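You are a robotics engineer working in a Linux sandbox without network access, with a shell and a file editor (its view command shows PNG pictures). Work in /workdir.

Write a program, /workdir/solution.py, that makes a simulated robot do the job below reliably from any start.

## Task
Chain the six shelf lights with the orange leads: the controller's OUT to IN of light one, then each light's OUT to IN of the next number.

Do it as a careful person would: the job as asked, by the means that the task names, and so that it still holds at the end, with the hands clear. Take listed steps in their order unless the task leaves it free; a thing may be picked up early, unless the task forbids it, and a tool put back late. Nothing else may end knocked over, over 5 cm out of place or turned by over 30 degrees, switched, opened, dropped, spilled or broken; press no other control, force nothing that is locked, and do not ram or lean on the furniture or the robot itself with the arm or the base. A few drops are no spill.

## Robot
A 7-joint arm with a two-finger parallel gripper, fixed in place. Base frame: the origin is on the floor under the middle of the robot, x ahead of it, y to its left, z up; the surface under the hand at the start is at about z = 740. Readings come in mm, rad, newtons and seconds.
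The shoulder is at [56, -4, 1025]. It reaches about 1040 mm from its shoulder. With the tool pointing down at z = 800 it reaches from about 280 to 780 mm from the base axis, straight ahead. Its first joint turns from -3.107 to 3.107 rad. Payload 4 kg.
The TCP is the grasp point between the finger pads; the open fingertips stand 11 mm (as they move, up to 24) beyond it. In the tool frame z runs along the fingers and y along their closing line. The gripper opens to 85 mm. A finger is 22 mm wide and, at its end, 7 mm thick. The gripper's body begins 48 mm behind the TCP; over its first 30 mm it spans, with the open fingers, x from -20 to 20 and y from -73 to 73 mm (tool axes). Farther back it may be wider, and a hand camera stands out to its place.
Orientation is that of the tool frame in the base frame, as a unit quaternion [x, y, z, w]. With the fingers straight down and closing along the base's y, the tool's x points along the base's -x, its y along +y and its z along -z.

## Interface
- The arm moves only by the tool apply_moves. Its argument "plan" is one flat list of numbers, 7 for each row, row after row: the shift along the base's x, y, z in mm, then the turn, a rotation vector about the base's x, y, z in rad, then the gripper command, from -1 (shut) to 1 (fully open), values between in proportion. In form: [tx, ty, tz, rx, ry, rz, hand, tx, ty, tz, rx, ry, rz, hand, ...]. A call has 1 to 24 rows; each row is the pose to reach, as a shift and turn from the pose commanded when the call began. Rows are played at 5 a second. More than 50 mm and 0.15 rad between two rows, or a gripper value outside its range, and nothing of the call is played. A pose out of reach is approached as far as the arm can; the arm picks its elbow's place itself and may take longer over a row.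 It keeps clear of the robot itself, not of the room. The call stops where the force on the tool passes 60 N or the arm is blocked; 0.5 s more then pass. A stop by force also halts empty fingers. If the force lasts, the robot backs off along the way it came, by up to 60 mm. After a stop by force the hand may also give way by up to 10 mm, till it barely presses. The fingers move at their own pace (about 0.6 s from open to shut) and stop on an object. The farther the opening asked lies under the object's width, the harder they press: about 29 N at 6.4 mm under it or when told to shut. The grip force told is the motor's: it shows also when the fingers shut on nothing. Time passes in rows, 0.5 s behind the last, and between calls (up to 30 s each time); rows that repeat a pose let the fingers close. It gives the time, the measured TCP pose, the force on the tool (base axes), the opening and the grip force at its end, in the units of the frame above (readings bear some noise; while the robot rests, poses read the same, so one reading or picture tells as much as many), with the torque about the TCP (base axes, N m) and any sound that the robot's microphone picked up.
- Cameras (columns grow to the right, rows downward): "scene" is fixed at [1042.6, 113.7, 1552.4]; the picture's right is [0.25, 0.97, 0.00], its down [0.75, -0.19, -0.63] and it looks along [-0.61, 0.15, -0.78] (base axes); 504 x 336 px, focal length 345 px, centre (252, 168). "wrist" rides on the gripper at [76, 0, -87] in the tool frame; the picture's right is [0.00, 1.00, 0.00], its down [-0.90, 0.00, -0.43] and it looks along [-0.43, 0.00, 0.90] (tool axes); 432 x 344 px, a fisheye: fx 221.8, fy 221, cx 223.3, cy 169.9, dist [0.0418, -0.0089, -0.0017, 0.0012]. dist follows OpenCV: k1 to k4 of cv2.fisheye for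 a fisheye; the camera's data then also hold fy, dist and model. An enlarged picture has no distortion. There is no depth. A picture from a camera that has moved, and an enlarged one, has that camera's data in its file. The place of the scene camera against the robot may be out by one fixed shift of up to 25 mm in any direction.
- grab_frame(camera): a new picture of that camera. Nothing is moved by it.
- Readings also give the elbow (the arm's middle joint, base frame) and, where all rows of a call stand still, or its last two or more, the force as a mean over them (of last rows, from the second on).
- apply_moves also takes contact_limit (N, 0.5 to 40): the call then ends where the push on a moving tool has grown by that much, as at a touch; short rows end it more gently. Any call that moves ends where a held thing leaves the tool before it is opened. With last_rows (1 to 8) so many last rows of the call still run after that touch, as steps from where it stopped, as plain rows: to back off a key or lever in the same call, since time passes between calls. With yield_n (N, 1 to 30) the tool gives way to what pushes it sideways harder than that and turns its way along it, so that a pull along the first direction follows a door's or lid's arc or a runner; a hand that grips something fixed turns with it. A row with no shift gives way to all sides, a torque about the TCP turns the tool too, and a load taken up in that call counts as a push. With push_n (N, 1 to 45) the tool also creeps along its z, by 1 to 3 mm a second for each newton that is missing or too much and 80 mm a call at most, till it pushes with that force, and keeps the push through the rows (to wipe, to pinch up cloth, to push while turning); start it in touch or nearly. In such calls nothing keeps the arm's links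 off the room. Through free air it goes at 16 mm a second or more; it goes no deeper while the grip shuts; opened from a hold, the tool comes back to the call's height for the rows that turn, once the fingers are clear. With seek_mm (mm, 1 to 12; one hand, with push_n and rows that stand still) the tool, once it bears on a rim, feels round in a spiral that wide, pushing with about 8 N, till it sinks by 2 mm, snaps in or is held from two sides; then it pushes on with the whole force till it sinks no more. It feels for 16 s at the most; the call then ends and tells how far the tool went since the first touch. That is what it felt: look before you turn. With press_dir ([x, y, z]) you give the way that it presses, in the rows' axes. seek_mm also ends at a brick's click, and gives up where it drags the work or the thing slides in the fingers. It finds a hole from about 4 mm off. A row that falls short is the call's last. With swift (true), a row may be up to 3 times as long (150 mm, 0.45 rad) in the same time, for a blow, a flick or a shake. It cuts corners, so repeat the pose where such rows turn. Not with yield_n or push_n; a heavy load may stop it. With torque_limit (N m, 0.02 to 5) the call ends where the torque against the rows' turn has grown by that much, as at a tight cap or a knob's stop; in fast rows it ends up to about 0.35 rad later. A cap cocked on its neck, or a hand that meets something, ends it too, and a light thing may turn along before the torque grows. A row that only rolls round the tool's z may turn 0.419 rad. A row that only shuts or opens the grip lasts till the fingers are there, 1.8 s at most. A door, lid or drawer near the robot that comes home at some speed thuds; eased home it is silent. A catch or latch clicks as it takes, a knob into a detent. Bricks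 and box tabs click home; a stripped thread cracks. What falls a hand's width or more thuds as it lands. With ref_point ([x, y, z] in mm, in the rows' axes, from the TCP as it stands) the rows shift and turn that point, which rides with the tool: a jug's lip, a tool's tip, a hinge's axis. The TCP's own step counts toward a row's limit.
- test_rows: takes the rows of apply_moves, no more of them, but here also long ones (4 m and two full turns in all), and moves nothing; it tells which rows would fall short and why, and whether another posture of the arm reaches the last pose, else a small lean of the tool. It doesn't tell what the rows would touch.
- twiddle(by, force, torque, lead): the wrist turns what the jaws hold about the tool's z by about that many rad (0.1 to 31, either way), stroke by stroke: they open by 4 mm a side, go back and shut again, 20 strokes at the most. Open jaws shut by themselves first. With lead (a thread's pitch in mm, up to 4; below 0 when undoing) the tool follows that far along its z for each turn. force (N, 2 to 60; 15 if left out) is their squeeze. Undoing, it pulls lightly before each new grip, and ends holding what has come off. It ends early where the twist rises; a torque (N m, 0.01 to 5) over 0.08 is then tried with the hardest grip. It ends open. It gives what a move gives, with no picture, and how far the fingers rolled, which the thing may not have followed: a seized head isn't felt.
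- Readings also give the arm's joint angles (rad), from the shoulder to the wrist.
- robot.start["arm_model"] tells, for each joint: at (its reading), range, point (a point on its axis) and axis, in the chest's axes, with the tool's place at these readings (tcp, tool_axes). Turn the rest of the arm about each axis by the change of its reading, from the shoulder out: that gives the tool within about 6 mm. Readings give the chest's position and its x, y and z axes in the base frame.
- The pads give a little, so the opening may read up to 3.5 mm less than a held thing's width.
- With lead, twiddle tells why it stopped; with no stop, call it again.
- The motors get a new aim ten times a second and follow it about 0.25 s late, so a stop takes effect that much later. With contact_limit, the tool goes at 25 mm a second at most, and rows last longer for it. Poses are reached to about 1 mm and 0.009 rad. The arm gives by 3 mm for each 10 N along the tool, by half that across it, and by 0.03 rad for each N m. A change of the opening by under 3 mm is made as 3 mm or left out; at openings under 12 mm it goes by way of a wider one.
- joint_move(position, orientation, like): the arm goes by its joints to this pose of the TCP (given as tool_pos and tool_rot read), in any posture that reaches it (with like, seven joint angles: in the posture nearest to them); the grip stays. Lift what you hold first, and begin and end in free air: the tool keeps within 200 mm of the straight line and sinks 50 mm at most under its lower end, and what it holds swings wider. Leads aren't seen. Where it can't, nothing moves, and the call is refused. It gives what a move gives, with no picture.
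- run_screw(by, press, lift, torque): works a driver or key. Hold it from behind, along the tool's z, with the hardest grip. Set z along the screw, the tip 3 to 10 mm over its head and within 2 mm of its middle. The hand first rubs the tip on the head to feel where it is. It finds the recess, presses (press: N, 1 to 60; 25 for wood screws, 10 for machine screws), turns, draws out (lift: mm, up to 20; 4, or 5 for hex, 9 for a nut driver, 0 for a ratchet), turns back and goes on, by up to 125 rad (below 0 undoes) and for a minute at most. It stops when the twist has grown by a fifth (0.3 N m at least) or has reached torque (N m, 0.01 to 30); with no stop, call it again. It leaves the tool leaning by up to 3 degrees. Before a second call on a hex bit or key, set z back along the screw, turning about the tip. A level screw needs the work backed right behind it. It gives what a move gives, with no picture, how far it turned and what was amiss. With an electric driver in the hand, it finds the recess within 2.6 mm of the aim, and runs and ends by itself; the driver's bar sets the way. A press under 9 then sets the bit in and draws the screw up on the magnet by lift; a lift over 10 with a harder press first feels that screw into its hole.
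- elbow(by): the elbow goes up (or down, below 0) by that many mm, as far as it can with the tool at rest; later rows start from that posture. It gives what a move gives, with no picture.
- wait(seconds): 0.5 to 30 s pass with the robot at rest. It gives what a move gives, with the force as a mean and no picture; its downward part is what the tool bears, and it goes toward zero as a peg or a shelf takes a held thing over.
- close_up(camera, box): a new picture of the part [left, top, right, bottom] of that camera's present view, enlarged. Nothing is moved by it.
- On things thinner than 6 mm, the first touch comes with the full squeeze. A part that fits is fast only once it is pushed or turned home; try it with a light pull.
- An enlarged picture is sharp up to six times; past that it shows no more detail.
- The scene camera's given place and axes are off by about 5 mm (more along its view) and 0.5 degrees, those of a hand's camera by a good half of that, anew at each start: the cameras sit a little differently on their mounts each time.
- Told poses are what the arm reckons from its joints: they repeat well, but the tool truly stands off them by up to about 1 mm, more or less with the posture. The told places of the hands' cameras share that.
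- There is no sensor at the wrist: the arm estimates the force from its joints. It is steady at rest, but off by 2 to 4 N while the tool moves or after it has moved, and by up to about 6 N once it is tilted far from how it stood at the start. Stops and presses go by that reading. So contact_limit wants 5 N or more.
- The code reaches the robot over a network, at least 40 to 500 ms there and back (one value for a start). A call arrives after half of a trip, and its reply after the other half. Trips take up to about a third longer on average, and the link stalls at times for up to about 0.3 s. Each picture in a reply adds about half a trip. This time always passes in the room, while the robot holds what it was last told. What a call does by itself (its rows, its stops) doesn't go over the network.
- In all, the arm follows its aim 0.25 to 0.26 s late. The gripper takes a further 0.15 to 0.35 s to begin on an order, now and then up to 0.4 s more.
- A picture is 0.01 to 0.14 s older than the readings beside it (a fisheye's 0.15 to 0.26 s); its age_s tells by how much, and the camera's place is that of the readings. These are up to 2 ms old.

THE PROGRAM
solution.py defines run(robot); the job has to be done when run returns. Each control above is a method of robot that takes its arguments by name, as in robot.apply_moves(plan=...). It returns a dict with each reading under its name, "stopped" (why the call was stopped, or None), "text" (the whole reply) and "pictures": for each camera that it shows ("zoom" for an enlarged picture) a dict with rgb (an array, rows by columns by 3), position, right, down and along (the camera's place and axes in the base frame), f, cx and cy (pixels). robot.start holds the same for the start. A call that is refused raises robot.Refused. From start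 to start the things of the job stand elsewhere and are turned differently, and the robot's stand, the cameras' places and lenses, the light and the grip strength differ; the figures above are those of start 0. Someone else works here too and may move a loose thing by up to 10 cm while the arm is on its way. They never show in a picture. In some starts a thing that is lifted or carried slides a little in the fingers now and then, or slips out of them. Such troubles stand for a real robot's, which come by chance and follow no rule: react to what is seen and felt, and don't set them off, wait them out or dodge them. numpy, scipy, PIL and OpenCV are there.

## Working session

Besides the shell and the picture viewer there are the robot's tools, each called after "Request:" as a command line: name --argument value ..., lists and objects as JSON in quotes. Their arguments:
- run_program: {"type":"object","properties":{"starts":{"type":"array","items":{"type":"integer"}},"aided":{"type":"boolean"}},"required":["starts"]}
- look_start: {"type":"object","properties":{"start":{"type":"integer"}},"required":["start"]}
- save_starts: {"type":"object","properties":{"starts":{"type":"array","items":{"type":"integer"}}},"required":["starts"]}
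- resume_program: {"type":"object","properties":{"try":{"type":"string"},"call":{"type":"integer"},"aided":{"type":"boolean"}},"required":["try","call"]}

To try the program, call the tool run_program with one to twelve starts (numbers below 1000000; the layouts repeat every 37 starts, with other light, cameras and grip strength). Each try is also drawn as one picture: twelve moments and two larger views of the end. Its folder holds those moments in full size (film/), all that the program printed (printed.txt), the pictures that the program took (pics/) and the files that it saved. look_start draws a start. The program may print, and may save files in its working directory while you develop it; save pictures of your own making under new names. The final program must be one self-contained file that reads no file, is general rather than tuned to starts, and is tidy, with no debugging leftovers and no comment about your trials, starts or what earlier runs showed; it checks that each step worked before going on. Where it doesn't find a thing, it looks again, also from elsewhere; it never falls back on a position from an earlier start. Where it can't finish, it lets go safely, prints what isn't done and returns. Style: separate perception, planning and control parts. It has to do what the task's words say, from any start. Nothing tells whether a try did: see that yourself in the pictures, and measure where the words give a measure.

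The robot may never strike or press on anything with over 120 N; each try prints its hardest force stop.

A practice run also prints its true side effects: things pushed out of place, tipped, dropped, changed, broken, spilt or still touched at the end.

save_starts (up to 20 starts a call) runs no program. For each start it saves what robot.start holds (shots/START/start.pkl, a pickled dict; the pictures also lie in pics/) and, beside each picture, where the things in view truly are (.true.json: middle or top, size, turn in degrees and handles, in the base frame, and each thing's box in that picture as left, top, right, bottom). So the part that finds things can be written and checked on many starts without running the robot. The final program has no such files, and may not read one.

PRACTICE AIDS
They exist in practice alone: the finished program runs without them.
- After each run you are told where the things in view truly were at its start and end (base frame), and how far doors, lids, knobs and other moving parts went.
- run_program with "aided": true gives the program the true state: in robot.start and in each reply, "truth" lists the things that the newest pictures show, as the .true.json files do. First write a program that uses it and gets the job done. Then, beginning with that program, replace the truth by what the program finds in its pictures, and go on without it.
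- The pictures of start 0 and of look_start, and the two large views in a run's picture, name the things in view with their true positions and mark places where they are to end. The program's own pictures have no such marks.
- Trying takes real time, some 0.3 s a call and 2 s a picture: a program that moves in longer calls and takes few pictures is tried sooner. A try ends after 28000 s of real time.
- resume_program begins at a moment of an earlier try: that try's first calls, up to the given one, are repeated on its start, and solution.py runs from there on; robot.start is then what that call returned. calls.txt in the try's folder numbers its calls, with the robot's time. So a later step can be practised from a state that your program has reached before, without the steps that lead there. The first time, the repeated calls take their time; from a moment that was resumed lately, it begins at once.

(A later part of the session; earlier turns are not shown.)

```bash
cd /workdir && cat src/10_base.py src/20_view.py
```

```text
"""Chain six shelf lights with the orange leads.

Perception reads the board and rebuilds plugs and cords in space from several
hand-camera views.  Planning chooses leads, grips and the lean of the hand.
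Control moves the arm, seats the plugs and checks every step.

A plug is held slantwise, its pin toward the camera side of the hand, so that
it can be taken from the table and pushed down into a socket with one grip.
Lengths are in mm, angles in rad, places in the base frame.
"""
import itertools
from dataclasses import dataclass, replace
from functools import lru_cache
from operator import attrgetter

import cv2
import numpy as np
from scipy import ndimage
from scipy.optimize import least_squares, linear_sum_assignment
from scipy.sparse.csgraph import connected_components
from scipy.spatial import cKDTree
from scipy.spatial.distance import pdist
from scipy.spatial.transform import Rotation

DEG = np.pi / 180
UP = np.array([0.0, 0.0, 1.0])

# The robot.
SURFACE_GUESS = 740.0
SHOULDER = np.array([60.0, 0.0, 1025.0])
UPPER_ARM, FOREARM, WRIST_TO_TCP = 421.0, 314.0, 310.0
WRIST_BEND_LIMIT = 1.95
FULL_GAP = 85.0
FINGERTIP, FINGER_HALF_WIDTH = 24.0, 11.0
CAMERA_AT = np.array([76.0, 0.0, -87.0])
CAMERA_PITCH = np.arcsin(0.43)

# A plug, along its axis from its middle, and its cord.
PIN_TIP, BODY_FRONT, BODY_REAR, TAIL_END = 22.0, 13.0, -13.0, -21.0
BODY_HALF, BODY_ROUNDING, PIN_RADIUS = 6.0, 1.8, 2.6
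CORD_RADIUS, CORD_LENGTH = 2.0, 249.0
PIN_LENGTH = PIN_TIP - BODY_FRONT

# The board.
TOP_HEIGHT, PLATE_HEIGHT = 36.5, 12.0
LENS_DIAMETER, SOCKET_SPACING = 18.0, 72.0


class StepFailed(Exception):
    """A step did not have the result that it was meant to have."""


# --------------------------------------------------------------------------
# Geometry
# --------------------------------------------------------------------------

def norm(v):
    return np.linalg.norm(v, axis=-1)


def unit(v):
    v = np.asarray(v, float)
    return v / np.maximum(norm(v), 1e-9)[..., None]


def level(v):
    return np.asarray(v, float) * [1, 1, 0]


def heading(angle):
    return np.array([np.cos(angle), np.sin(angle), 0.0])


def bearing(v):
    return float(np.arctan2(v[1], v[0]))


def outward(point):
    """The bearing of a point as seen from the shoulder."""
    return bearing(point - SHOULDER)


def wrap(angle, around=0.0):
    return around + (angle - around + np.pi) % (2 * np.pi) - np.pi


def turn(rotvec):
    return Rotation.from_rotvec(rotvec).as_matrix()


def box_distance(offset, half):
    """Signed distance of points from a box, given their offset from its middle."""
    q = np.abs(offset) - half
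    return norm(np.maximum(q, 0)) + np.minimum(q.max(axis=-1), 0)


def first_hit(eye, rays, boxes):
    """How far rays go before they meet one of the boxes, each given by two corners."""
    inverse = 1 / np.moveaxis(rays + 1e-9, -1, 0).astype(np.float32, order="C")
    distance = np.full(rays.shape[:-1], np.inf, np.float32)
    for corners in (boxes - eye).astype(np.float32):
        first, second = corners.reshape(2, 3, *[1] * distance.ndim) * inverse
        enter, leave = np.minimum(first, second).max(axis=0), np.maximum(first, second).min(axis=0)
        distance = np.where((0 < enter) & (enter < leave), np.minimum(distance, enter), distance)
    return distance


def nearest_distance(points, cloud):
    if len(cloud) == 0:
        return np.full(np.shape(points)[:-1], np.inf)
    return cKDTree(cloud).query(points)[0]


class Pose:
    """A TCP pose.  Azimuth is the bearing of the hand's camera side, counted
    on without wrapping; tilt swings the fingers toward it; roll, sideways."""

    DOWN = np.diag([1.0, -1.0, -1.0])

    def __init__(self, position, azimuth, tilt=0.0, roll=0.0):
        self.position = np.array(position, float)
        self.angles = np.array([azimuth, tilt, roll], float)
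        self.azimuth, self.tilt, self.roll = self.angles
        self.axes = Rotation.from_euler("ZXY", [azimuth, roll, -tilt]).as_matrix() @ self.DOWN

    @classmethod
    def from_axes(cls, position, axes, azimuth_near):
        azimuth, roll, pitch = Rotation.from_matrix(axes @ cls.DOWN).as_euler("ZXY")
        return cls(position, wrap(azimuth, azimuth_near), -pitch, roll)

    @classmethod
    def placing(cls, tool_point, at, *angles):
        """The pose that brings a point of the tool frame to a given place."""
        return cls(at - cls(at, *angles).axes @ tool_point, *angles)

    def shifted(self, by):
        return Pose(self.position + by, *self.angles)

    def at_height(self, z):
        return self.shifted(UP * (z - self.position[2]))

    def toward(self, other, share):
        return Pose(self.position + share * (other.position - self.position),
                    *(self.angles + share * (other.angles - self.angles)))

    def to_base(self, points):
        return self.position + points @ self.axes.T

    def to_tool(self, points):
        return (points - self.position) @ self.axes


def densify(poses, step, swing):
    """The poses after the first, filled in so that no step is longer than asked."""
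    dense = []
    for a, b in zip(poses, poses[1:]):
        change = np.abs(b.angles - a.angles)
        angle = np.hypot(change[0] + 0.5 * change[1] * (abs(a.roll) + abs(b.roll)), norm(change[1:]))
        count = int(max(norm(b.position - a.position) / step, angle / swing)) + 1
        dense += [a.toward(b, (i + 1) / count) for i in range(count)]
    return dense


@dataclass(eq=False)
class Plug:
    """A plug's middle and axes; the third axis runs toward the pin.  `misfit` tells
    how badly it matches the pictures and `blur`, how loosely they fix its place."""
    centre: np.ndarray
    axes: np.ndarray
    misfit: float = 0.0
    blur: float = 0.0

    @classmethod
    def along(cls, centre, direction, roll=0.0):
        direction = unit(direction)
        side = np.cross(UP, direction)
        side = turn(direction * roll) @ unit(side if norm(side) > 1e-3 else [0, 1, 0])
        return cls(np.array(centre, float), np.column_stack([np.cross(side, direction), side, direction]))

    @property
    def direction(self):
        return self.axes[:, 2]

    def point(self, s):
        return self.centre + np.multiply.outer(s, self.direction)

    def in_tool(self, pose):
        return Plug(pose.to_tool(self.centre), pose.axes.T @ self.axes)

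    def in_base(self, pose):
        return Plug(pose.to_base(self.centre), pose.axes @ self.axes)


def seated_plug(socket, roll=0.0):
    return Plug.along(socket + UP * (BODY_FRONT - 0.5), -UP, roll)


def lying_plug(place, angle, table):
    return Plug.along(level(place) + UP * (table + BODY_HALF), heading(angle))


def body_points(plugs):
    return np.reshape([plug.point(np.linspace(BODY_REAR + 3, BODY_FRONT - 3, 5)) for plug in plugs], (-1, 3))


@dataclass(eq=False)
class Lead:
    """Two plugs and the line of the cord from the first to the second."""
    plugs: tuple
    cord: np.ndarray
    doubt: float = 0.0

    def reversed(self):
        return Lead(self.plugs[::-1], self.cord[::-1], self.doubt)

    @property
    def points(self):
        return np.vstack([body_points(self.plugs), self.cord])


def points_of(leads):
    return np.concatenate([np.zeros((0, 3)), *(lead.points for lead in leads)])


class HandShape:
    """The hand as boxes in the tool frame, each given by two corners."""

    FINGER = np.array([[[-11, 0, -14], [11, 8, FINGERTIP]], [[-13, 0, -30], [13, 20, -11]],
                       [[-13, 10, -48], [13, 33, -18]], [[-19, 4, -70], [19, 18, -28]]], float)
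    BODY = np.array([[[-13, 25, -100], [13, 65, -48]], [[-13, -65, -100], [13, -25, -48]],
                     [[-20, -40, -80], [20, 40, -63]], [[-40, -40, -330], [40, 40, -78]],
                     [[-58, -20, -120], [-36, 20, -78]], [[60, -17, -120], [98, 17, -82]],
                     [[40, -17, -135], [85, 17, -105]], [[38, -46, -175], [74, 46, -141]]], float)

    @classmethod
    def fingers(cls, gap):
        one = cls.FINGER + [0, gap / 2, 0]
        return np.concatenate([one, np.sort(one * [1, -1, 1], axis=1)])

    @classmethod
    def boxes(cls, gap):
        return np.concatenate([cls.fingers(gap), cls.BODY])

    @classmethod
    @lru_cache(None)
    def skin(cls, gap):
        """Points along the edges of the boxes."""
        points = []
        for low, high in cls.boxes(gap):
            spacing = 11 if high[2] > -20 else 25
            ticks = [np.linspace(a, b, int((b - a) / spacing) + 2) for a, b in zip(low, high)]
            grid = np.array(list(itertools.product(*ticks)))
            points.append(grid[((grid == low) | (grid == high)).sum(axis=1) >= 2])
        return np.concatenate(points)


# --------------------------------------------------------------------------
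# Perception: pictures
# --------------------------------------------------------------------------

class View:
    """A picture without distortion, with its camera.  `mount` is the camera's
    true shift and turn against what the robot tells, in the camera's axes.
    `hand` is the pose and the gap of the hand, where it shows in the picture."""

    def __init__(self, picture, mount=(0,) * 6, white=(1, 1, 1), hand=None):
        self.picture, self.hand = picture, hand
        told = np.column_stack([picture["right"], picture["down"], picture["along"]])
        self.position = picture["position"] + told @ mount[:3]
        self.axes = told @ turn(mount[3:])
        self.focal = picture["f"]
        self.centre = np.array([picture["cx"], picture["cy"]]) - 0.5
        self.rgb = picture["rgb"].astype(np.float32) / np.float32(white)

    def project(self, points):
        """Pixels of points, and the size of a pixel at each of them."""
        local = (points - self.position) @ self.axes
        depth = np.maximum(local[..., 2:], 1.0)
        return self.centre + self.focal * local[..., :2] / depth, depth[..., 0] / self.focal

    def rays(self, pixels):
        xy = (np.asarray(pixels, float) - self.centre) / self.focal
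        return unit(xy @ self.axes[:, :2].T + self.axes[:, 2])

    def on_level(self, pixels, z):
        rays = self.rays(pixels)
        return self.position + rays * (z - self.position[2]) / rays[..., 2:]

    def colours(self, grid):
        """The picture as seen at a grid of points; black outside of it."""
        pixels = self.project(grid)[0].astype(np.float32)
        return cv2.remap(self.rgb, pixels[..., 0], pixels[..., 1], cv2.INTER_LINEAR)


def plan_grid(middle, right, half_width, half_height, pitch):
    """Points of a level rectangle, in the order of a picture taken from above."""
    xs = np.arange(-half_width, half_width + pitch / 2, pitch)
    ys = np.arange(half_height, -half_height - pitch / 2, -pitch)
    return middle + xs[None, :, None] * right + ys[:, None, None] * np.cross(UP, right)


def grid_point(grid, x, y):
    return grid[0, 0] + x * (grid[0, 1] - grid[0, 0]) + y * (grid[1, 0] - grid[0, 0])


def disc(diameter):
    size = int(diameter) | 1
    return cv2.getStructuringElement(cv2.MORPH_ELLIPSE, (size, size))


def fisheye_pixels(camera, slopes):
    """Pixels of the plain hand-camera picture for rays given as (x/z, y/z)."""
    radius = np.maximum(norm(slopes), 1e-9)[..., None]
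    angle = np.arctan(radius)
    bent = angle * (1 + sum(k * angle ** (2 * i + 2) for i, k in enumerate(camera["dist"])))
    return slopes * bent / radius * [camera["f"], camera["fy"]] + [camera["cx"], camera["cy"]]


def stitch(pictures):
    """Join enlarged pictures that were taken from one place into one."""
    if len(pictures) == 1:
        return pictures[0]
    focal = max(p["f"] for p in pictures)
    low = np.min([-np.array([p["cx"], p["cy"]]) / p["f"] for p in pictures], axis=0)
    high = np.max([(p["rgb"].shape[1::-1] - np.array([p["cx"], p["cy"]])) / p["f"] for p in pictures], axis=0)
    width, height = ((high - low) * focal).astype(int)
    cx, cy = -low * focal
    rgb = np.zeros((height, width, 3), np.uint8)
    for p in pictures:
        k = focal / p["f"]
        matrix = np.array([[k, 0, cx - 0.5 - k * (p["cx"] - 0.5)], [0, k, cy - 0.5 - k * (p["cy"] - 0.5)]])
        cv2.warpAffine(np.ascontiguousarray(p["rgb"], np.uint8), matrix, (int(width), int(height)),
                       dst=rgb, borderMode=cv2.BORDER_TRANSPARENT)
    return {**pictures[0], "rgb": rgb, "f": focal, "cx": cx, "cy": cy}
```

```bash
cd /workdir && cat src/40_leads.py
```

```text
# --------------------------------------------------------------------------
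# Perception: plugs and cords
# --------------------------------------------------------------------------

class Outline:
    """The orange parts of a view, as a distance from their edge."""

    ORANGE, AMBER_HUE = 0.14, 0.445

    def __init__(self, view, board):
        self.view = view
        rgb = cv2.GaussianBlur(view.rgb, (0, 0), 0.5)
        self.size = np.array(rgb.shape[1::-1])
        rays = view.rays(np.stack(np.meshgrid(*map(np.arange, self.size)), axis=-1))
        self.sight = np.where(view.rgb.max(axis=2) > 0, board.sight(view.position, rays) + 5, 0)
        if view.hand:
            pose, gap = view.hand
            self.sight = np.minimum(self.sight, first_hit(pose.to_tool(view.position), rays @ pose.axes, HandShape.boxes(gap)))
        smooth = cv2.GaussianBlur(rgb, (0, 0), 0.8)
        amber = smooth[..., 1] - smooth[..., 2] > self.AMBER_HUE * (smooth[..., 0] - smooth[..., 2])
        lenses = board.lenses + 2 * UP - view.position
        at_lens = (norm(lenses) ** 2 - (rays @ lenses.T) ** 2 < (0.68 * LENS_DIAMETER) ** 2).any(axis=2)
        strength = np.where(amber & at_lens, 0, redness(rgb)).astype(np.float32)
        fine = (cv2.resize(strength, None, fx=3, fy=3) > self.ORANGE).astype(np.uint8)
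        inward, outside = (cv2.distanceTransform(m, cv2.DIST_L2, cv2.DIST_MASK_PRECISE) for m in (fine, 1 - fine))
        self.inside = cv2.blur(np.where(fine, inward - 0.5, 0.5 - outside), (3, 3))[1::3, 1::3] / 3

    def room(self, points):
        """Radius of the biggest ball round each point that looks all orange; NaN where it isn't seen."""
        pixels, pixel_size = self.view.project(points)
        within = np.clip(pixels, 0, self.size - 1)
        inside = ndimage.map_coordinates(self.inside, [within[..., 1], within[..., 0]], order=1)
        columns, rows = np.moveaxis(np.rint(within).astype(int), -1, 0)
        seen = (within == pixels).all(axis=-1) & (norm(points - self.view.position) < self.sight[rows, columns])
        return np.where(seen, inside * pixel_size, np.nan)

    def ridge_rays(self):
        """Rays through the middle lines of the orange parts."""
        ridge = (self.inside > 0.5) & (self.inside > cv2.dilate(self.inside, disc(3)) - 0.35)
        return self.view.rays(np.argwhere(ridge)[:, ::-1])


def sphere_directions(count):
    z = 1 - 2 * (np.arange(count) + 0.5) / count
    angle = np.arange(count) * np.pi * (3 - np.sqrt(5))
    return np.column_stack([np.sqrt(1 - z * z) * np.cos(angle), np.sqrt(1 - z * z) * np.sin(angle), z])


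class PlugShape:
    """Probe points inside of a plug, and how far points lie from its outline."""

    half = np.array([BODY_HALF + 0.25, BODY_HALF + 0.25, (BODY_FRONT - BODY_REAR) / 2]) - BODY_ROUNDING
    middle = np.array([0, 0, (BODY_FRONT + BODY_REAR) / 2])
    edges = [*itertools.product((-1, 1), (-1, 1), (-0.8, -0.3, 0.3, 0.8)), (1, 0, 1), (-1, 0, 1), (0, 1, 1), (0, -1, 1), (0, 0, 1)]
    probes = np.vstack([middle + half * edges, np.outer(TAIL_END + np.array([5, 2, -2, -6]), UP)])
    weights = np.where(np.arange(len(probes)) < len(edges), 1.0, 2.5)
    pin = np.outer([PIN_TIP - 6, PIN_TIP - 3, PIN_TIP], UP)
    tail = np.outer(TAIL_END + np.array([8, 5, 2, -2, -6]), UP)
    tail_radii = np.array([4.7, 4.15, 3.4, 2.4, 2.1])

    @classmethod
    def room(cls, points, sight):
        """Distance of points from the orange outline as seen along `sight`, all in the plug's axes."""
        normals = unit(np.cross(sight[..., None, :] + 1e-6, np.eye(3)))
        extent = np.abs(normals) @ cls.half
        body = (extent[..., None] - np.abs(normals @ (points - cls.middle).T)).min(axis=-2) + BODY_ROUNDING
        offsets = points - cls.tail[:, None]
        across = np.sqrt(np.maximum(norm(offsets) ** 2 - np.tensordot(sight, offsets, (-1, -1)) ** 2, 0))
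        return np.maximum(body, (cls.tail_radii[:, None] - across).max(axis=-2))


class Sighting:
    """Plugs and cords in space, rebuilt from views of the same place."""

    FAIR_FIT, WORST_FIT, WORST_DOUBT = 0.6, 1.0, 30.0

    def __init__(self, views, board):
        self.views, self.board = views, board
        self.outlines = [Outline(view, board) for view in views]
        self.eyes = np.array([view.position for view in views]).reshape(-1, 3)

    def rooms(self, points):
        return np.array([outline.room(points) for outline in self.outlines])

    def cloud(self, reach=230.0):
        """Points that look orange from all sides, and the thickness at each."""
        points, thickness = [np.zeros((0, 3))], [np.zeros(0)]
        heights = self.board.table + np.arange(0, reach, 2.0)
        for outline in self.outlines:
            rays, eye = outline.ridge_rays()[:, None], outline.view.position
            trials = eye + rays * (heights[:, None] - eye[2]) / np.minimum(rays[..., 2:], -0.05)
            rooms = self.rooms(trials)
            witnesses = np.isfinite(rooms).sum(axis=0)
            room = np.nan_to_num(rooms, nan=np.inf).min(axis=0)
            lying = heights < self.board.table + 2 * BODY_HALF + 4
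            room[witnesses < np.where(lying, 2, min(3, max(2, len(self.views))))] = -1
            peak = (room > 0.6) & (room == ndimage.maximum_filter1d(room, 9, axis=1))
            points.append(trials[peak])
            thickness.append(room[peak])
        return np.concatenate(points), np.concatenate(thickness)

    def compare(self, probes, centres, axes):
        """The room seen and the room expected at the probes, by view, trial plug and probe."""
        sight = np.einsum("vki,kij->vkj", unit(centres - self.eyes[:, None]), axes)
        points = centres[:, :, None] + probes @ axes.transpose(0, 2, 1)
        return np.array([o.room(p) for o, p in zip(self.outlines, points)]), PlugShape.room(probes, sight)

    def misfits(self, centres, axes):
        """How badly trial plugs match: missing orange counts in full, orange round about less so."""
        errors = np.subtract(*self.compare(PlugShape.probes, centres, axes))
        seen = np.isfinite(errors)
        costs = np.nan_to_num(np.where(errors < 0, np.minimum(-errors, 5), np.minimum(errors, 1.0)))
        mean = (costs * PlugShape.weights).sum(axis=(0, 2)) / np.maximum(seen.sum(axis=(0, 2)), 1)
        at_pin, expected = self.compare(PlugShape.pin, centres, axes)
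        stray = np.nan_to_num(np.clip(at_pin - np.maximum(expected, -2), 0, 2)).mean(axis=(0, 2))
        in_view = np.average(seen, 2, PlugShape.weights).sum(axis=0) >= min(1.75, 0.6 * len(self.views))
        return np.where(in_view, mean + 0.1 * stray, np.inf)

    def refined(self, guesses, rounds=14, hold=(0.0,) * 6):
        """Trial plugs, each moved to where its outline matches best.  Every view may be off
        by a little.  `hold` is the stiffness with which shift and turn stay at the guess."""
        count = len(self.views)
        start, start_axes = np.array([g.centre for g in guesses]), np.array([g.axes for g in guesses])
        stiffness = np.r_[hold, np.full(3 * count, 2.0 if count > 1 else 1e6)]
        damping = np.r_[[0.15] * 3, [25.0] * 3, np.zeros(3 * count)]
        x = np.zeros((len(guesses), len(stiffness)))

        def posed(x):
            return start + x[:, :3] + x[:, 6:].reshape(-1, count, 3).swapaxes(0, 1), turn(x[:, 3:6]) @ start_axes

        def errors_at(x):
            return np.subtract(*self.compare(PlugShape.probes, *posed(x))).swapaxes(0, 1)

        for scale in np.geomspace(2.0, 0.6, rounds):
            errors = errors_at(x)
            nudges = np.eye(6, x.shape[1]) * np.repeat([0.3, 0.02], 3)[:, None]
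            slopes = np.nan_to_num(np.stack([(errors_at(x + h) - errors) / h.sum() for h in nudges], axis=-1))
            own = slopes[..., None, :3] * np.eye(count)[:, None, :, None]
            slopes = np.concatenate([slopes, own.reshape(*errors.shape, -1)], axis=-1).reshape(len(x), -1, x.shape[1])
            errors = np.nan_to_num(errors).reshape(len(x), -1, 1)
            weighted = (slopes * (1 + (errors / scale) ** 2) ** np.where(errors > 0, -1.5, -0.5)).swapaxes(1, 2)
            x = x - np.linalg.solve(weighted @ slopes + np.diag(stiffness + damping),
                                    weighted @ errors + (stiffness * x)[..., None])[..., 0]
        centres, axes = posed(x)
        misfits = self.misfits(centres, axes) + 0.04 * (x[:, 6:] ** 2).sum(axis=1) / count
        return sorted(map(Plug, start + x[:, :3], axes, misfits), key=lambda plug: plug.misfit)

    def plug_at(self, seed):
        """The plug that best explains a thick spot."""
        directions = sphere_directions(400)
        shifts = np.array([-9.0, -6, -3, 0, 3, 6, 9])
        stations = np.array([-27, -21, -17, -12, -7, 0, 7, 11, 17, 20.0])
        profile = np.array([2, 2.8, 3.9, 5, 6.5, 6.5, 6, 2, -1, -1])
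        points = seed + directions[:, None, None] * (shifts[:, None] + stations)[..., None]
        errors = np.nan_to_num(self.rooms(points) - profile)
        costs = np.where(errors < 0, np.minimum(-errors, 6) * (profile > 0), 0.4 * np.minimum(errors, 3)).sum(axis=(0, 3))
        guesses = []
        for _ in range(6):
            i, j = np.unravel_index(costs.argmin(), costs.shape)
            guesses += [Plug.along(seed + shifts[j] * directions[i], directions[i], roll * DEG) for roll in (0, 30, 60)]
            costs[directions @ directions[i] > 0.85] = np.inf
        if seed[2] < self.board.table + 3 * BODY_HALF:
            guesses += [Plug.along(level(seed) + UP * (self.board.table + BODY_HALF), way) for way in ring(np.zeros(3), 1, 10)]
        return self.refined(self.refined(guesses, rounds=6)[:5])[0]

    def plug_in(self, socket):
        """The plug that stands in a socket, or None."""
        plug = self.refined([seated_plug(socket, roll * DEG) for roll in (0, 30, 60)], hold=(0.3, 0.3, 0.1, 100, 100, 0))[0]
        offset = plug.centre - seated_plug(socket).centre
        stands = norm(level(offset)) < 3.5 and abs(offset[2]) < 9 and plug.direction[2] < -0.96
        return plug if stands and plug.misfit < 1.3 and not self.refutes(body_points([plug]), 4.0) else None

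    def shows(self, points):
        return np.isfinite(self.rooms(points)).sum(axis=0) >= 2

    def blur(self, plug):
        """By how much one pixel in the views leaves a plug's place in doubt."""
        knowledge = 1e-4 * np.eye(3)
        for view, rooms in zip(self.views, self.rooms(plug.point(np.linspace(TAIL_END - 6, PIN_TIP, 8)))):
            way = unit(plug.centre - view.position)
            knowledge += np.isfinite(rooms).mean() ** 3 * (np.eye(3) - np.outer(way, way)) / view.project(plug.centre)[1] ** 2
        return np.linalg.eigvalsh(knowledge)[0] ** -0.5

    def refutes(self, points, room=-2.5):
        """Whether points of a thing turn out not to be orange."""
        return np.sum((self.rooms(points) < room).sum(axis=0) >= min(2, len(self.views))) >= 2

    def plugs(self, known=()):
        """The plugs in view, apart from those that are known."""
        found = []
        points, thickness = self.cloud()
        seeds = points[np.argsort(-thickness)[:np.sum(thickness > 4.6)]]
        seeds = seeds[nearest_distance(seeds, body_points(known)) > 10]
        while len(seeds) and len(found) < 40:
            found.append(self.plug_at(seeds[0]))
            explained = body_points(found[-1:] if found[-1].misfit < self.FAIR_FIT else [])
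            seeds = seeds[(nearest_distance(seeds, explained) > 10) & (norm(seeds - seeds[0]) > 6)]
        kept = []
        for plug in sorted(found, key=lambda plug: plug.misfit):
            apart = nearest_distance(body_points([plug]), body_points([*kept, *known])).min() > 9
            if plug.misfit < self.WORST_FIT and apart and self.board.clearance(plug.centre) > 1:
                kept.append(replace(plug, blur=self.blur(plug)))
        return kept

    def cords_from(self, plug, others, step=6.0, beam=200):
        """Follow a plug's cord; give the likeliest way to each other plug that it may lead to."""
        bends = np.array([[0, 0]] + [size * heading((i + size * 3) * np.pi / 4)[:2] for size in (0.12, 0.28, 0.55) for i in range(8)])
        bend_costs = 5.0 * norm(bends) ** 2
        paths, ways, costs = plug.point(TAIL_END)[None, None], -plug.direction[None], np.zeros(1)
        best = {}
        for length in np.arange(step, 1.15 * CORD_LENGTH, step):
            side = unit(np.cross(ways, [0.01, 0.02, 1]))
            turned = unit(ways[:, None] + bends @ np.stack([side, np.cross(ways, side)], axis=1))
            points = (paths[:, -1:] + step * turned).reshape(-1, 3)
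            lack = np.nan_to_num(np.clip(0.8 * CORD_RADIUS - self.rooms(points), 0, 5), nan=1.0)
            totals = (costs[:, None] + bend_costs).ravel() + 0.5 * (lack ** 2).mean(axis=0)
            order = np.argsort(totals)[:6 * beam]
            cells = np.rint(points[order] / 2) @ [1e3, 1e6, 1e9] + np.rint(turned.reshape(-1, 3)[order] * 4) @ [1, 10, 100]
            order = order[np.sort(np.unique(cells, return_index=True)[1])][:beam]
            totals[order] += 0.2 * np.clip(1 - self.board.clearance(points[order]), 0, 5) ** 2
            paths = np.concatenate([paths[order // len(bends)], points[order, None]], axis=1)
            ways, costs = turned.reshape(-1, 3)[order], totals[order]
            for k, other in enumerate(others if length > 0.8 * CORD_LENGTH else []):
                offset = other.point(TAIL_END) - paths[:, -1]
                ahead = offset @ other.direction
                miss = norm(offset - np.clip(ahead, 0, step)[:, None] * other.direction)
                doubts = costs + 0.3 * miss ** 2 + 6 * (1 - ways @ other.direction) + ((length + ahead - CORD_LENGTH) / 8) ** 2
                if other is not plug and doubts.min() < (best[k].doubt if k in best else self.WORST_DOUBT):
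                    best[k] = Lead((plug, other), paths[doubts.argmin()], doubts.min())
            if costs.min() > self.WORST_DOUBT:
                break
        return [lead for lead in best.values() if self.shows(lead.cord).mean() > 0.75]

    def leads(self, plugs):
        """Pair plugs up by their cords."""
        options = sorted((lead for plug in plugs for lead in self.cords_from(plug, plugs)), key=lambda lead: lead.doubt)
        leads = []
        for option in options:
            if not any(a is b for lead in leads for a in lead.plugs for b in option.plugs):
                leads.append(option)
        return leads


def settled(plug, board):
    """A plug that seems to lie flat on the table, put exactly so."""
    if abs(plug.centre[2] - board.table - BODY_HALF) > 2.8 or abs(plug.direction[2]) > 0.2:
        return plug
    return replace(lying_plug(plug.centre, bearing(plug.direction), board.table), misfit=plug.misfit, blur=plug.blur)


def orange_spots(view, board):
    """Places on the table round the board where a view shows orange."""
    grid = plan_grid(level(board.middle) + UP * (board.table + BODY_HALF), heading(0), 750, 750, 1.5)
    rgb = view.colours(grid)
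    spots = grid[(redness(rgb) > 0.16) & (warmth(rgb) > 0.33) & (rgb[..., 1] > 1.2 * rgb[..., 2])]
    return spots[(board.distance_beside(spots) > 0) & (board.distance_beside(spots) < 400)]


def biggest_patch(spots, reach=210.0):
    """The biggest group of spots that hang together, as far as one look can take it in."""
    cells = np.unique(np.rint(spots / 10), axis=0) * 10
    labels = connected_components(norm(cells[:, None] - cells) < 45)[1]
    patch = cells[labels == np.bincount(labels).argmax()]
    end = patch[norm(patch - patch.mean(axis=0)).argmax()]
    within = norm(patch[:, None] - patch) < reach
    return patch[within[np.argmax(within.sum(axis=1) * (norm(patch - end) < reach))]]


class Bench:
    """What is known of the leads: the plugs that stand in the sockets, in the order of the board's
    sockets, the leads that have been traced, and the loose plugs whose cords have not."""

    SHARP = 2.2

    def __init__(self, board):
        self.board = board
        self.standing = [None] * len(board.sockets)
        self.leads, self.strays = [], []

    def socket_of(self, plug):
        """The number of the socket that a plug stands in, or None."""
        near = [i for i, other in enumerate(self.standing) if other and norm(other.centre - plug.centre) < 10]
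        return near[0] if near else None

    def lead_from(self, socket):
        """The lead that begins in the socket with that number, or None."""
        both_ways = (way for lead in self.leads for way in (lead, lead.reversed()))
        return next((lead for lead in both_ways if self.socket_of(lead.plugs[0]) == socket), None)

    def is_joined(self, link):
        lead = self.lead_from(2 * link)
        return lead is not None and self.socket_of(lead.plugs[1]) == 2 * link + 1

    @property
    def loose(self):
        return [lead for lead in self.leads if all(self.socket_of(plug) is None for plug in lead.plugs)]

    @property
    def free_plugs(self):
        return [plug for lead in self.leads for plug in lead.plugs if self.socket_of(plug) is None] + self.strays

    def forget(self, plug):
        """Drop what is known of a plug that is being moved, and of its lead."""
        def is_other(other):
            return other is not None and norm(other.centre - plug.centre) > 8

        self.leads = [lead for lead in self.leads if all(map(is_other, lead.plugs))]
        self.strays = list(filter(is_other, self.strays))
        self.standing = [other if is_other(other) else None for other in self.standing]

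    def sharpest(self, plug):
        """A plug just seen, or what a closer look has shown of it before."""
        same = [old for old in self.free_plugs if plug.blur > 1.5 and norm(old.centre - plug.centre) < min(2 * plug.blur, 12)]
        return min([plug, *same], key=lambda plug: plug.blur)

    def update(self, sighting):
        joined = {link: self.lead_from(2 * link) for link in range(len(self.board.links)) if self.is_joined(link)}
        for i, socket in enumerate(self.board.sockets):
            body = body_points([seated_plug(socket)])
            if sighting.shows(body).all():
                self.standing[i] = None if sighting.refutes(body, 1.5) else sighting.plug_in(socket) or self.standing[i]
        joined = {link: lead for link, lead in joined.items() if all(self.standing[2 * link:2 * link + 2])}
        anchors = [plug for i, plug in enumerate(self.standing) if plug and i // 2 not in joined]
        free = [self.sharpest(settled(plug, self.board)) for plug in sighting.plugs([plug for plug in self.standing if plug])]
        leads = sighting.leads(anchors + free)
        for link, lead in joined.items():
            leads += sighting.cords_from(self.standing[2 * link], [self.standing[2 * link + 1]]) or [lead]
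        for lead in self.leads:
            renewed = nearest_distance(body_points(lead.plugs), body_points([p for new in leads for p in new.plugs])).min() < 6
            if not renewed and not sighting.refutes(lead.points):
                leads.append(lead)
        unseen = [plug for plug in self.strays if not sighting.shows(plug.centre)]
        traced = body_points([plug for lead in leads for plug in lead.plugs])
        self.leads = leads
        self.strays = [plug for plug in free + unseen if nearest_distance(plug.centre, traced) > 8 and plug.misfit < Sighting.FAIR_FIT]

    def obstacles(self, taken=None, leads=None):
        """Everything but the plug that is to be taken and its cord."""
        leads = self.leads if leads is None else leads
        plugs = [p for lead in leads for p in lead.plugs if self.socket_of(p) is None] + self.strays + [p for p in self.standing if p]
        if taken:
            plugs = [plug for plug in plugs if norm(plug.centre - taken.centre) > 8]
        return Obstacles(self.board, plugs, [lead.cord for lead in leads if taken not in lead.plugs])
```

```bash
cd /workdir && cat src/50_reach.py src/55_plan.py
```

```text
# --------------------------------------------------------------------------
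# Planning: reach and viewpoints
# --------------------------------------------------------------------------

def reach_margin(pose):
    """How far a pose lies inside of the arm's reach with the elbow up, in mm."""
    arm = pose.position - WRIST_TO_TCP * pose.axes[:, 2] - SHOULDER
    span = norm(arm)
    margin = min(UPPER_ARM + FOREARM - 8 - span, span - 290)
    if margin < 0:
        return margin
    along = (span ** 2 + UPPER_ARM ** 2 - FOREARM ** 2) / (2 * span)
    lift = unit(UP - unit(arm) * arm[2] / span)
    elbow = unit(arm) * along + lift * np.sqrt(UPPER_ARM ** 2 - along ** 2)
    bend = np.arccos(np.clip(unit(arm - elbow) @ pose.axes[:, 2], -1, 1))
    return min(margin, 200 * (WRIST_BEND_LIMIT - bend))


def drawn_in(pose, margin=15.0):
    """A pose, moved toward or away from the robot till it is within reach."""
    shifts = sorted(np.arange(-300, 101, 10), key=abs)
    poses = (pose.shifted(shift * heading(outward(pose.position))) for shift in shifts)
    return next((near for near in poses if reach_margin(near) > margin), pose)


def aiming_pose(eye, target, azimuth):
    """The hand camera at `eye`, with the target amid the part of its view that is free of fingers."""
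    ahead, aside, rise = turn(-UP * azimuth) @ unit(target - eye)
    return Pose.placing(CAMERA_AT, eye, azimuth, np.arcsin(ahead) + CAMERA_PITCH - 16 * DEG, np.arctan2(aside, -rise))


def viewpoints(target, eye_height, count=3, spread=22 * DEG, phase=0.0, twist=0.0):
    """Poses on a cone round a target; the cone leans toward the robot as far as reach demands.
    On its two sides the hand is turned by `twist`, either way."""
    out, best = outward(target), []
    for lean in np.array([0, 4, -4, 8, -8, 12, -12, 16, -16, 20, 24, 28, 32, 36, 40, 44]) * DEG:
        poses = []
        for i in range(count):
            across = heading(phase + np.pi + 2 * np.pi * i / count) * [0.8, 1, 0]
            way = turn(UP * out) @ turn([0, -lean, 0]) @ (UP + np.tan(spread) * across)
            eye = target + way * (eye_height - target[2]) / way[2]
            pose = aiming_pose(eye, target, out + twist * np.clip(1.5 * across[1], -1, 1))
            if reach_margin(pose) > 10 and norm(level(pose.position)) > 270:
                poses.append(pose)
        best = max(best, poses, key=len)
        if len(best) == count:
            break
    return best


def ring(middle, radius, count=12):
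    return np.array([middle + radius * heading(2 * np.pi * i / count) for i in range(count)])


# --------------------------------------------------------------------------
# Planning: grips and ways
# --------------------------------------------------------------------------

GRIP_GAP, OPEN_GAPS = 2 * BODY_HALF, (28.0, 21.0)
APPROACH, HOVER = 60.0, 12.0
BEND_LENGTH, HANG_BEHIND, HANG_BELOW = 30.0, 75.0, 180.0

# Slants of a grip with their costs: to plug in, the same from the table, and just to move a plug about.
PLUGGING_SLANTS = {slant * DEG: 0.6 * ((slant - 35) / 15) ** 2 for slant in (15, 22, 30, 35, 42, 50)}
FLAT_SLANTS = [slant for slant in PLUGGING_SLANTS if slant > 32 * DEG]
MOVING_SLANTS = {slant * DEG: 0.0 for slant in (40, 55, 72, 90, -90, -108, -125, -140)}

COST = attrgetter("cost")


class Obstacles:
    """What the hand should keep clear of.  Cords in the air give way, so they cost little."""

    def __init__(self, board, plugs, cords):
        self.board, self.plugs, self.cords = board, plugs, cords
        cord = np.concatenate([np.zeros((0, 3)), *cords])
        stiff = np.reshape([plug.point(np.array([-17.0, -8, 0, 8, 15])) for plug in plugs], (-1, 3))
        seated = nearest_distance(level(stiff), level(board.sockets)) < 5
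        self.points = np.vstack([cord, stiff])
        self.radii = np.r_[np.full(len(cord), CORD_RADIUS), np.tile([4.0, 7, 7, 7, 4], len(plugs))]
        self.weights = np.r_[np.where(board.clearance(cord) < 8, 0.3, 0.03), np.where(seated, 3.0, 0.7)]

    def overlap(self, distances, margin):
        return self.weights @ np.clip(self.radii + margin - distances, 0, 20)

    def cost(self, pose, gap, held=None):
        """How much the hand at a pose, with the plug that it holds, is in the way of things."""
        skin = HandShape.skin(gap)
        points = pose.to_base(skin)
        low = points[:, 2] < self.board.top + 5
        if np.any(self.board.clearance(points[low]) < np.where(skin[low, 2] > 0, 0.4, 3.0)):
            return np.inf
        boxes = HandShape.boxes(gap)
        local = pose.to_tool(self.points)
        distances = box_distance(local[:, None] - boxes.mean(axis=1), np.ptp(boxes, axis=1) / 2).min(axis=1)
        if held:
            along = np.clip((local - held.centre) @ held.direction, TAIL_END - 25, PIN_TIP)
            distances = np.minimum(distances, norm(local - held.point(along)) - BODY_HALF)
        return self.overlap(distances, 2.0)

    def way_cost(self, poses, held):
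        """The worst moment of a way, the arm's reach included."""
        dense = densify(poses, 22, 0.3)
        strain = max(map(strain_of, dense))
        return strain if strain == np.inf else strain + max(self.cost(pose, GRIP_GAP, held) for pose in dense)


def strain_of(pose):
    """A cost that grows toward the limits of the arm's reach and of its last joint."""
    margin = reach_margin(pose)
    twist = abs(pose.azimuth - outward(pose.position))
    if margin < 0 or twist > 190 * DEG:
        return np.inf
    return 1.5 * max(0.0, 1 - margin / 25) + 3 * (max(0.0, twist - 140 * DEG) / (40 * DEG)) ** 2


@dataclass
class Grip:
    """A way to take a plug.  `slant` is the angle between the pin and the fingers;
    it is negative where the cord, not the pin, points to the camera side."""
    plug: Plug
    pose: Pose
    gap: float
    slant: float
    cost: float

    @property
    def held(self):
        """The plug in the tool frame, once the fingers have squared it up."""
        return Plug(self.pose.to_tool(self.plug.centre) * [1, 0, 1], turn([0, self.slant, 0]))

    def backed(self, distance):
        return self.pose.shifted(distance * unit(UP - self.pose.axes[:, 2]))


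def gripping_pose(plug, roll, slant, depth):
    """The fingertips reach `depth` past the plug's axis and leave the front of its body free."""
    if slant < 0:
        return gripping_pose(Plug.along(plug.centre, -plug.direction), roll, slant + np.pi, depth)
    frame = Plug.along(plug.centre, plug.direction, roll + np.pi).axes
    above = FINGERTIP * np.sin(slant) + FINGER_HALF_WIDTH * np.cos(slant) - depth
    ahead = BODY_FRONT - 4 - FINGERTIP * np.cos(slant) - FINGER_HALF_WIDTH * np.sin(slant)
    return Pose.from_axes(plug.centre + frame @ [above, 0, ahead], frame @ turn([0, -slant, 0]), outward(plug.centre))


def usual_hold(slant):
    """A plug in the tool frame, when it has been taken from the table."""
    plug = Plug.along(np.zeros(3), heading(0))
    return plug.in_tool(gripping_pose(plug, 0, slant, 5))


def grips_of(plug, obstacles, slants=PLUGGING_SLANTS):
    """The best grip of a plug for each slant, cheapest first."""
    steep = plug.direction[2] < -0.85
    rolls = np.arange(-180, 180, 15) if steep else np.arange(-45, 46, 15)
    best = []
    for slant, slant_cost in slants.items():
        options = []
        for roll, depth in itertools.product(rolls * DEG, (12.0, 8.0, 5.0, 3.0)):
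            pose = gripping_pose(plug, roll, slant, depth)
            skew = np.arccos(np.clip(np.abs(pose.axes[:, 1] @ plug.axes[:, :2]).max(), 0, 1))
            cost = strain_of(pose) + (skew / (25 * DEG)) ** 4 + (pose.roll / (25 * DEG)) ** 2 + 12 / depth ** 2 + slant_cost
            if cost < 12 and pose.axes[2, 2] < -0.45:
                options += [Grip(plug, pose, gap, slant, cost + extra) for gap, extra in zip(OPEN_GAPS, (0, 0.7))]
        cheapest = None
        for grip in sorted(options, key=COST):
            if cheapest and cheapest.cost <= grip.cost:
                break
            grip.cost += obstacles.cost(grip.pose, GRIP_GAP) + 0.3 * strain_of(grip.backed(APPROACH / 2))
            if grip.cost < np.inf:
                grip.cost += max(obstacles.cost(grip.backed(distance), grip.gap) for distance in (0, 12, 30, APPROACH))
            if grip.cost < (cheapest.cost if cheapest else np.inf):
                cheapest = grip
        best += [cheapest] if cheapest else []
    return sorted(best, key=COST)


def plugging_pose(held, tip, azimuth):
    """The pose in which the held plug points straight down, with its pin's tip at a place."""
    return Pose.placing(held.point(PIN_TIP), tip, azimuth, -np.arctan2(held.direction[0], held.direction[2]))


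def leans_at(socket, held, obstacles):
    """The azimuths at which a plug can be pushed into a socket, each with its cost."""
    leans = []
    for azimuth in outward(socket) + np.arange(-180, 181, 12) * DEG:
        poses = [plugging_pose(held, socket + UP * height, azimuth) for height in (-PIN_LENGTH, 25)]
        cost = max(map(strain_of, poses))
        if cost < np.inf:
            cost += max(obstacles.cost(pose, OPEN_GAPS[1]) for pose in poses)
        if cost < np.inf:
            leans.append((azimuth, cost))
    return leans


def cord_needed(first, second):
    """The length of cord that joins two plugs without a sharp bend."""
    chord = second.point(TAIL_END) - first.point(TAIL_END)
    cosines = np.array([-first.direction @ unit(chord), second.direction @ unit(chord)])
    return norm(chord) + np.sum(1.6 * BEND_LENGTH * (1 - np.sqrt((1 + np.clip(cosines, -1, 1)) / 2)))


def arch_cost(azimuth, picked_at, lying, final):
    """How much the cord is twisted and wound round the hand as a lead's second plug goes in.
    `lying` and `final` are this plug's bearings from the first one."""
    final = wrap(final, lying)
    twist = azimuth - picked_at + wrap(picked_at - lying) + 2 * (lying - final)
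    return 0.5 * (twist / (100 * DEG)) ** 2 + 1.2 * (wrap(azimuth - final) / (100 * DEG)) ** 4 + abs(lying - final) / (150 * DEG)


def laying_pose(grip, lay, rotation):
    """The pose that puts a gripped plug down as `lay`, turned by about `rotation` from how it lay."""
    azimuth = wrap(bearing(lay.direction) + np.pi * (grip.slant < 0), grip.pose.azimuth + rotation)
    pose = Pose.placing(grip.held.centre, lay.centre, azimuth, np.pi / 2 - grip.slant % np.pi)
    lowest = pose.to_base(HandShape.skin(GRIP_GAP))[:, 2].min()
    return pose.shifted(UP * max(1.5, lay.centre[2] - BODY_HALF + 2.5 - lowest))


def swinging_way(grip, anchor, end, highest):
    """Lift a lead's loose plug as far as its cord allows, turn it there and bring it down to a pose."""
    held = grip.held
    start, goal = grip.plug.centre, held.in_base(end).centre
    first, last = (place + min(0.45, highest / 250, max(0, 1 - 100 / norm(level(place - anchor.centre)))) * (anchor.centre - place)
                   for place in (start, goal))
    stations = [(first, grip.pose.azimuth, np.clip(grip.pose.tilt, -20 * DEG, 20 * DEG)),
                ((first + last) / 2, (grip.pose.azimuth + end.azimuth) / 2, 0),
                (last, end.azimuth, np.clip(end.tilt, -20 * DEG, 20 * DEG))]
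    way = [grip.pose.shifted(20 * UP + 8 * unit(level(anchor.centre - start)))]
    for place, *angles in stations:
        heights = anchor.centre[2] + np.arange(highest, 25, -10)
        poses = (drawn_in(Pose.placing(held.centre, level(place) + UP * height, *angles), 10) for height in heights)
        way.append(next((pose for pose in poses if cord_needed(anchor, held.in_base(pose)) < CORD_LENGTH - 25), None))
    return None if None in way else way + [end.shifted(15 * UP), end]


def landing_way(held, socket, azimuth, lay):
    """Set the hanging plug of a lead down on its pin, topple it so that it lies as `lay`
    does, and take the held one from there to a socket."""
    touch = lay.point(PIN_TIP) + UP * (HANG_BELOW - BODY_HALF) + HANG_BEHIND * heading(azimuth)
    onward = level(socket - touch)
    tips = [touch + share * onward + rise * UP for share, rise in ((0, 40), (0, 4), (0.3, -20), (0.6, -55))]
    return [plugging_pose(held, tip, azimuth) for tip in [*tips, socket + UP * (HOVER + 20), socket + UP * HOVER]]


def detour(start, goal, board):
    """The corners by which a hanging plug gets round the board."""
    corners = list(level(board.corners(35)))
    routes = [[], *([corner] for corner in corners), *map(list, itertools.permutations(corners, 2))]

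    def length(route):
        points = np.array([level(start), *route, level(goal)])
        samples = np.linspace(points[:-1], points[1:], 20)
        return norm(np.diff(points, axis=0)).sum() + 20 * max(0, -board.distance_beside(samples).min())

    return min(routes, key=length)


def hanging_way(grip, lead, end, board, table):
    """Lift a lead by one plug till it hangs free over the table, and carry it to where its landing begins."""
    raised, height = [grip.pose.shifted(30 * UP)], end.position[2] + 12
    angles = grip.pose.azimuth, np.clip(grip.pose.tilt, -25 * DEG, 25 * DEG)
    places = plan_grid(grip.plug.centre, heading(0), 300, 300, 20).reshape(-1, 3)
    costs = (norm(places - grip.plug.centre) + nearest_distance(level(places), level(lead.points))
             + 6 * np.maximum(45 - board.distance_beside(places), 0) + 4 * np.maximum(90 - table.margin(places), 0))
    poses = (Pose(level(place) + UP * height, *angles) for place in places[np.argsort(costs)])
    lifted = next((pose for pose in poses if reach_margin(pose) > 25), end)
    if board.distance_beside(lead.points).min() < 0:
        over = Pose(level(grip.plug.centre + lead.points.mean(axis=0)) / 2 + UP * (height + 90), *angles)
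        raised += [over, lifted.at_height(height + 90)]
    places = np.array([level(lifted.position), *detour(lifted.position, end.position, board), level(end.position)])
    shares = np.cumsum(norm(np.diff(places, axis=0)) + 1)
    turning = [Pose(place + UP * height, *lifted.toward(end, (share / shares[-1]) ** 2).angles)
               for place, share in zip(places[1:-1], shares)]
    return raised[:1] + [drawn_in(pose, 12) for pose in densify([*raised, lifted, *turning, end], 130, 0.7)[:-1]]


# --------------------------------------------------------------------------
# Planning: what to do next
# --------------------------------------------------------------------------

@dataclass
class Plan:
    """Take a plug and carry it along `way`; then push it into the socket with the given
    number, or let go of it if there is none.  `lay` is the plug that ends on the table."""
    grip: Grip
    way: list
    cost: float
    socket: int = None
    lay: Plug = None


def cheapest(options, count):
    """The best of options that begin with their cost."""
    return [option for option in sorted(options, key=lambda option: option[0])[:count] if option[0] < np.inf]


class Planner:
    """Makes plans for the bench as it is known."""

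    RELAYING, FETCHING, UNPLUGGING = 5.0, 12.0, 18.0

    def __init__(self, bench, table):
        self.bench, self.board, self.table = bench, bench.board, table

    def place_cost(self, points, edge=70.0):
        """A cost for points near the table's edge or near the board."""
        margin, beside = self.table.margin(points), self.board.distance_beside(np.atleast_2d(points))
        return np.where((margin < 22) | (beside < 15), np.inf, 5 * np.maximum(1 - margin / edge, 0) + 5 * np.maximum(1 - beside / 50, 0))

    def taking_costs(self, lay, obstacles):
        """The cost of taking a plug that lies about as `lay` does, for each slant that serves."""
        strayed = [lying_plug(lay.centre, bearing(lay.direction) + error * DEG, self.board.table) for error in (0, -20, 20)]
        costs = {}
        for slant in FLAT_SLANTS:
            poses = [gripping_pose(plug, 0, slant, 5) for plug in strayed]
            if strain_of(poses[0]) < np.inf:
                costs[slant] = PLUGGING_SLANTS[slant] + np.mean([min(strain_of(p) + obstacles.cost(p, OPEN_GAPS[0]), 12) for p in poses])
        return costs

    def lays_round(self, anchor, shapes, obstacles):
        """How the far plug of a lead that stands in the socket `anchor` can lie: the cost of its place,
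        the cost of closing the link from there, and the plug.  `shapes` are its distances and bends."""
        first, second = self.board.sockets[[anchor, anchor ^ 1]]
        crowded = Obstacles(self.board, [*obstacles.plugs, seated_plug(first)], obstacles.cords)
        closings = {slant: leans_at(second, usual_hold(slant), crowded) for slant in FLAT_SLANTS}
        for angle, (distance, bend) in itertools.product(np.arange(0, 360, 10) * DEG, shapes):
            lay = lying_plug(first + distance * heading(angle), angle + bend * DEG, self.board.table)
            cost = self.place_cost(lay.centre)[0]
            if cost < np.inf:
                cord = np.linspace(level(first), level(lay.centre), 20)[4:]
                cost += min(obstacles.overlap(nearest_distance(level(obstacles.points), cord), 10), 4)
                picked_at = wrap(bearing(lay.direction), outward(lay.centre))
                yield cost, min((taking + lean + arch_cost(azimuth, picked_at, angle, bearing(second - first))
                                 for slant, taking in self.taking_costs(lay, crowded).items()
                                 for azimuth, lean in closings[slant]), default=np.inf), lay

    def landings(self, lays, held, obstacles):
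        """Ways to begin a link: cost, the socket to begin with, the hand's azimuth and the far plug's lay."""
        options = []
        for number, rated in lays.items():
            socket = self.board.sockets[number]
            leans = leans_at(socket, held, obstacles)
            for lay_cost, lay in rated:
                options += cheapest([(lay_cost + cost + 4 * (wrap(azimuth - bearing(socket - lay.centre)) / (100 * DEG)) ** 2,
                                      number, azimuth, lay) for azimuth, cost in leans], 3)
        return cheapest([(cost + 0.6 * obstacles.way_cost(landing_way(held, self.board.sockets[number], azimuth, lay), held),
                          number, azimuth, lay) for cost, number, azimuth, lay in cheapest(options, 50)], 50)

    def opening(self, link, leads):
        """Plans that bring the first plug of one of the given leads into a socket of a link."""
        bench, board = self.bench, self.board
        if not leads:
            return
        fixed = bench.obstacles(leads[0].plugs[0], [bench.lead_from(2 * k) for k in range(len(board.links)) if bench.is_joined(k)])
        lays = {}
        for number in (2 * link, 2 * link + 1):
            rated = [(cost + min(closing, self.RELAYING + 2) + 0.1 * min(closing, 20) + (215 - norm(lay.centre - board.sockets[number])) / 25, lay)
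                     for cost, closing, lay in self.lays_round(number, [(210, 0), (185, 0), (160, 0)], fixed)]
            lays[number] = cheapest(rated, 30)
        by_slant, options = {}, []
        for lead in leads:
            others = points_of([other for other in bench.loose if lead.plugs[0] not in other.plugs])
            nearness = nearest_distance(lead.cord, others)
            tangle = 2 * np.any(nearness < 8) + 3 * np.any(nearness[:len(nearness) // 3] < 8)
            for grip in grips_of(lead.plugs[0], bench.obstacles(lead.plugs[0]))[:2]:
                if grip.slant not in by_slant:
                    by_slant[grip.slant] = self.landings(lays, grip.held, fixed)
                options += cheapest([(grip.cost + tangle + cost + 5 * max(0, 1 - nearest_distance(lay.centre, others) / 60)
                                      + norm(lay.centre - grip.plug.centre) / 150 + abs(azimuth - grip.pose.azimuth) / (200 * DEG),
                                      grip, lead, number, azimuth, lay) for cost, number, azimuth, lay in by_slant[grip.slant]], 3)
        for cost, grip, lead, number, azimuth, lay in cheapest(options, 30):
            landing = landing_way(grip.held, board.sockets[number], azimuth, lay)
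            way = hanging_way(grip, lead, landing[0], board, self.table)
            yield Plan(grip, way + landing, cost + 0.5 * max(map(strain_of, densify(way + landing[:1], 50, 0.3))), number, lay)

    def closing(self, anchor):
        """Plans that bring the far plug of the lead in the socket `anchor` into the link's other socket."""
        seated, plug = self.bench.lead_from(anchor).plugs
        socket, obstacles = self.board.sockets[anchor ^ 1], self.bench.obstacles(plug)
        lying, final = bearing(plug.centre - seated.centre), bearing(socket - seated.centre)
        options = [(grip.cost + cost + arch_cost(azimuth, grip.pose.azimuth, lying, final), grip, azimuth)
                   for grip in grips_of(plug, obstacles) for azimuth, cost in leans_at(socket, grip.held, obstacles)]
        for cost, grip, azimuth in cheapest(options, 24):
            way = swinging_way(grip, seated, plugging_pose(grip.held, socket + UP * HOVER, azimuth), 150)
            if way:
                yield Plan(grip, way, cost + 0.6 * obstacles.way_cost(way, grip.held), anchor ^ 1)

    def reseating(self, number):
        """Plans that draw a plug out of its socket and push it in again."""
        plug = self.bench.standing[number]
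        for grip in grips_of(plug, self.bench.obstacles(plug)):
            yield Plan(grip, [plugging_pose(grip.held, self.board.sockets[number] + UP * HOVER, grip.pose.azimuth)], grip.cost, number)

    def relaying(self, anchor):
        """Plans that lay the far plug of the lead in the socket `anchor` so that it is easier to take."""
        seated, plug = self.bench.lead_from(anchor).plugs
        obstacles = self.bench.obstacles(plug)
        grips, lying = grips_of(plug, obstacles, MOVING_SLANTS), bearing(plug.centre - seated.centre)
        shapes = [(205, 0), (190, -30), (190, 30), (165, -55), (165, 55), (135, -78), (135, 78)]
        options = []
        for cost, closing, lay in self.lays_round(anchor, shapes, obstacles) if grips else []:
            side = wrap(bearing(lay.centre - seated.centre), lying)
            bend = wrap(bearing(lay.direction) - side)
            overbent = lying_plug(lay.centre, side + 1.2 * bend, self.board.table)
            rotation = side + 1.2 * bend - wrap(bearing(plug.direction), lying)
            for grip in grips:
                end = laying_pose(grip, overbent, rotation)
                options.append((cost + closing + (bend / (60 * DEG)) ** 2 + abs(side - lying) + grip.cost + strain_of(end), grip, end, lay))
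        for (cost, grip, end, lay), highest in itertools.product(cheapest(options, 20), (40, 150)):
            way = swinging_way(grip, seated, end, highest)
            if way:
                yield Plan(grip, way, cost + 0.6 * obstacles.way_cost(way, grip.held) + highest / 200, lay=lay)

    def fetching(self, leads):
        """Plans that lay one of the given leads out straight, where its first plug is easy to take."""
        board = self.board
        places = plan_grid(level(board.middle) + UP * (board.table + BODY_HALF), board.axes[:, 0], 480, 420, 30).reshape(-1, 3)
        places = places[self.place_cost(places, 45) < 2]
        for lead in leads:
            plug = lead.plugs[0]
            obstacles = self.bench.obstacles(plug, [other for other in self.bench.leads if plug not in other.plugs])
            grips, lines, options = grips_of(plug, self.bench.obstacles(plug), MOVING_SLANTS), [], []
            for angle in bearing(board.axes[:, 0]) + np.arange(0, 360, 22.5) * DEG if grips else []:
                stretches = [places - back * heading(angle) for back in np.arange(-20, CORD_LENGTH + 60, 30)]
                costs = np.max([self.place_cost(points, 50) + np.maximum(4 - nearest_distance(level(points), level(obstacles.points)) / 10, 0)
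                                for points in stretches], axis=0) + norm(places - plug.centre) / 300
                lines += cheapest(zip(costs, places, itertools.repeat(angle)), 4)
            for cost, place, angle in lines:
                lay = lying_plug(place, angle, board.table)
                cost += min(self.taking_costs(lay, obstacles).values(), default=np.inf)
                for grip in grips:
                    end = laying_pose(grip, lay, outward(place) - grip.pose.azimuth)
                    options.append((cost + grip.cost + strain_of(end) + abs(end.azimuth - grip.pose.azimuth) / 3, grip, end, lay))
            for cost, grip, end, lay in cheapest(options, 10):
                landing = [drawn_in(end.shifted(rise * UP - back * lay.direction), 12)
                           for back, rise in ((270, 310), (250, 240), (150, 170), (40, 70), (10, 20))] + [end]
                way = hanging_way(grip, lead, landing[0], board, self.table) + landing
                yield Plan(grip, way, cost + 0.6 * obstacles.way_cost(way, grip.held), lay=lay)
```

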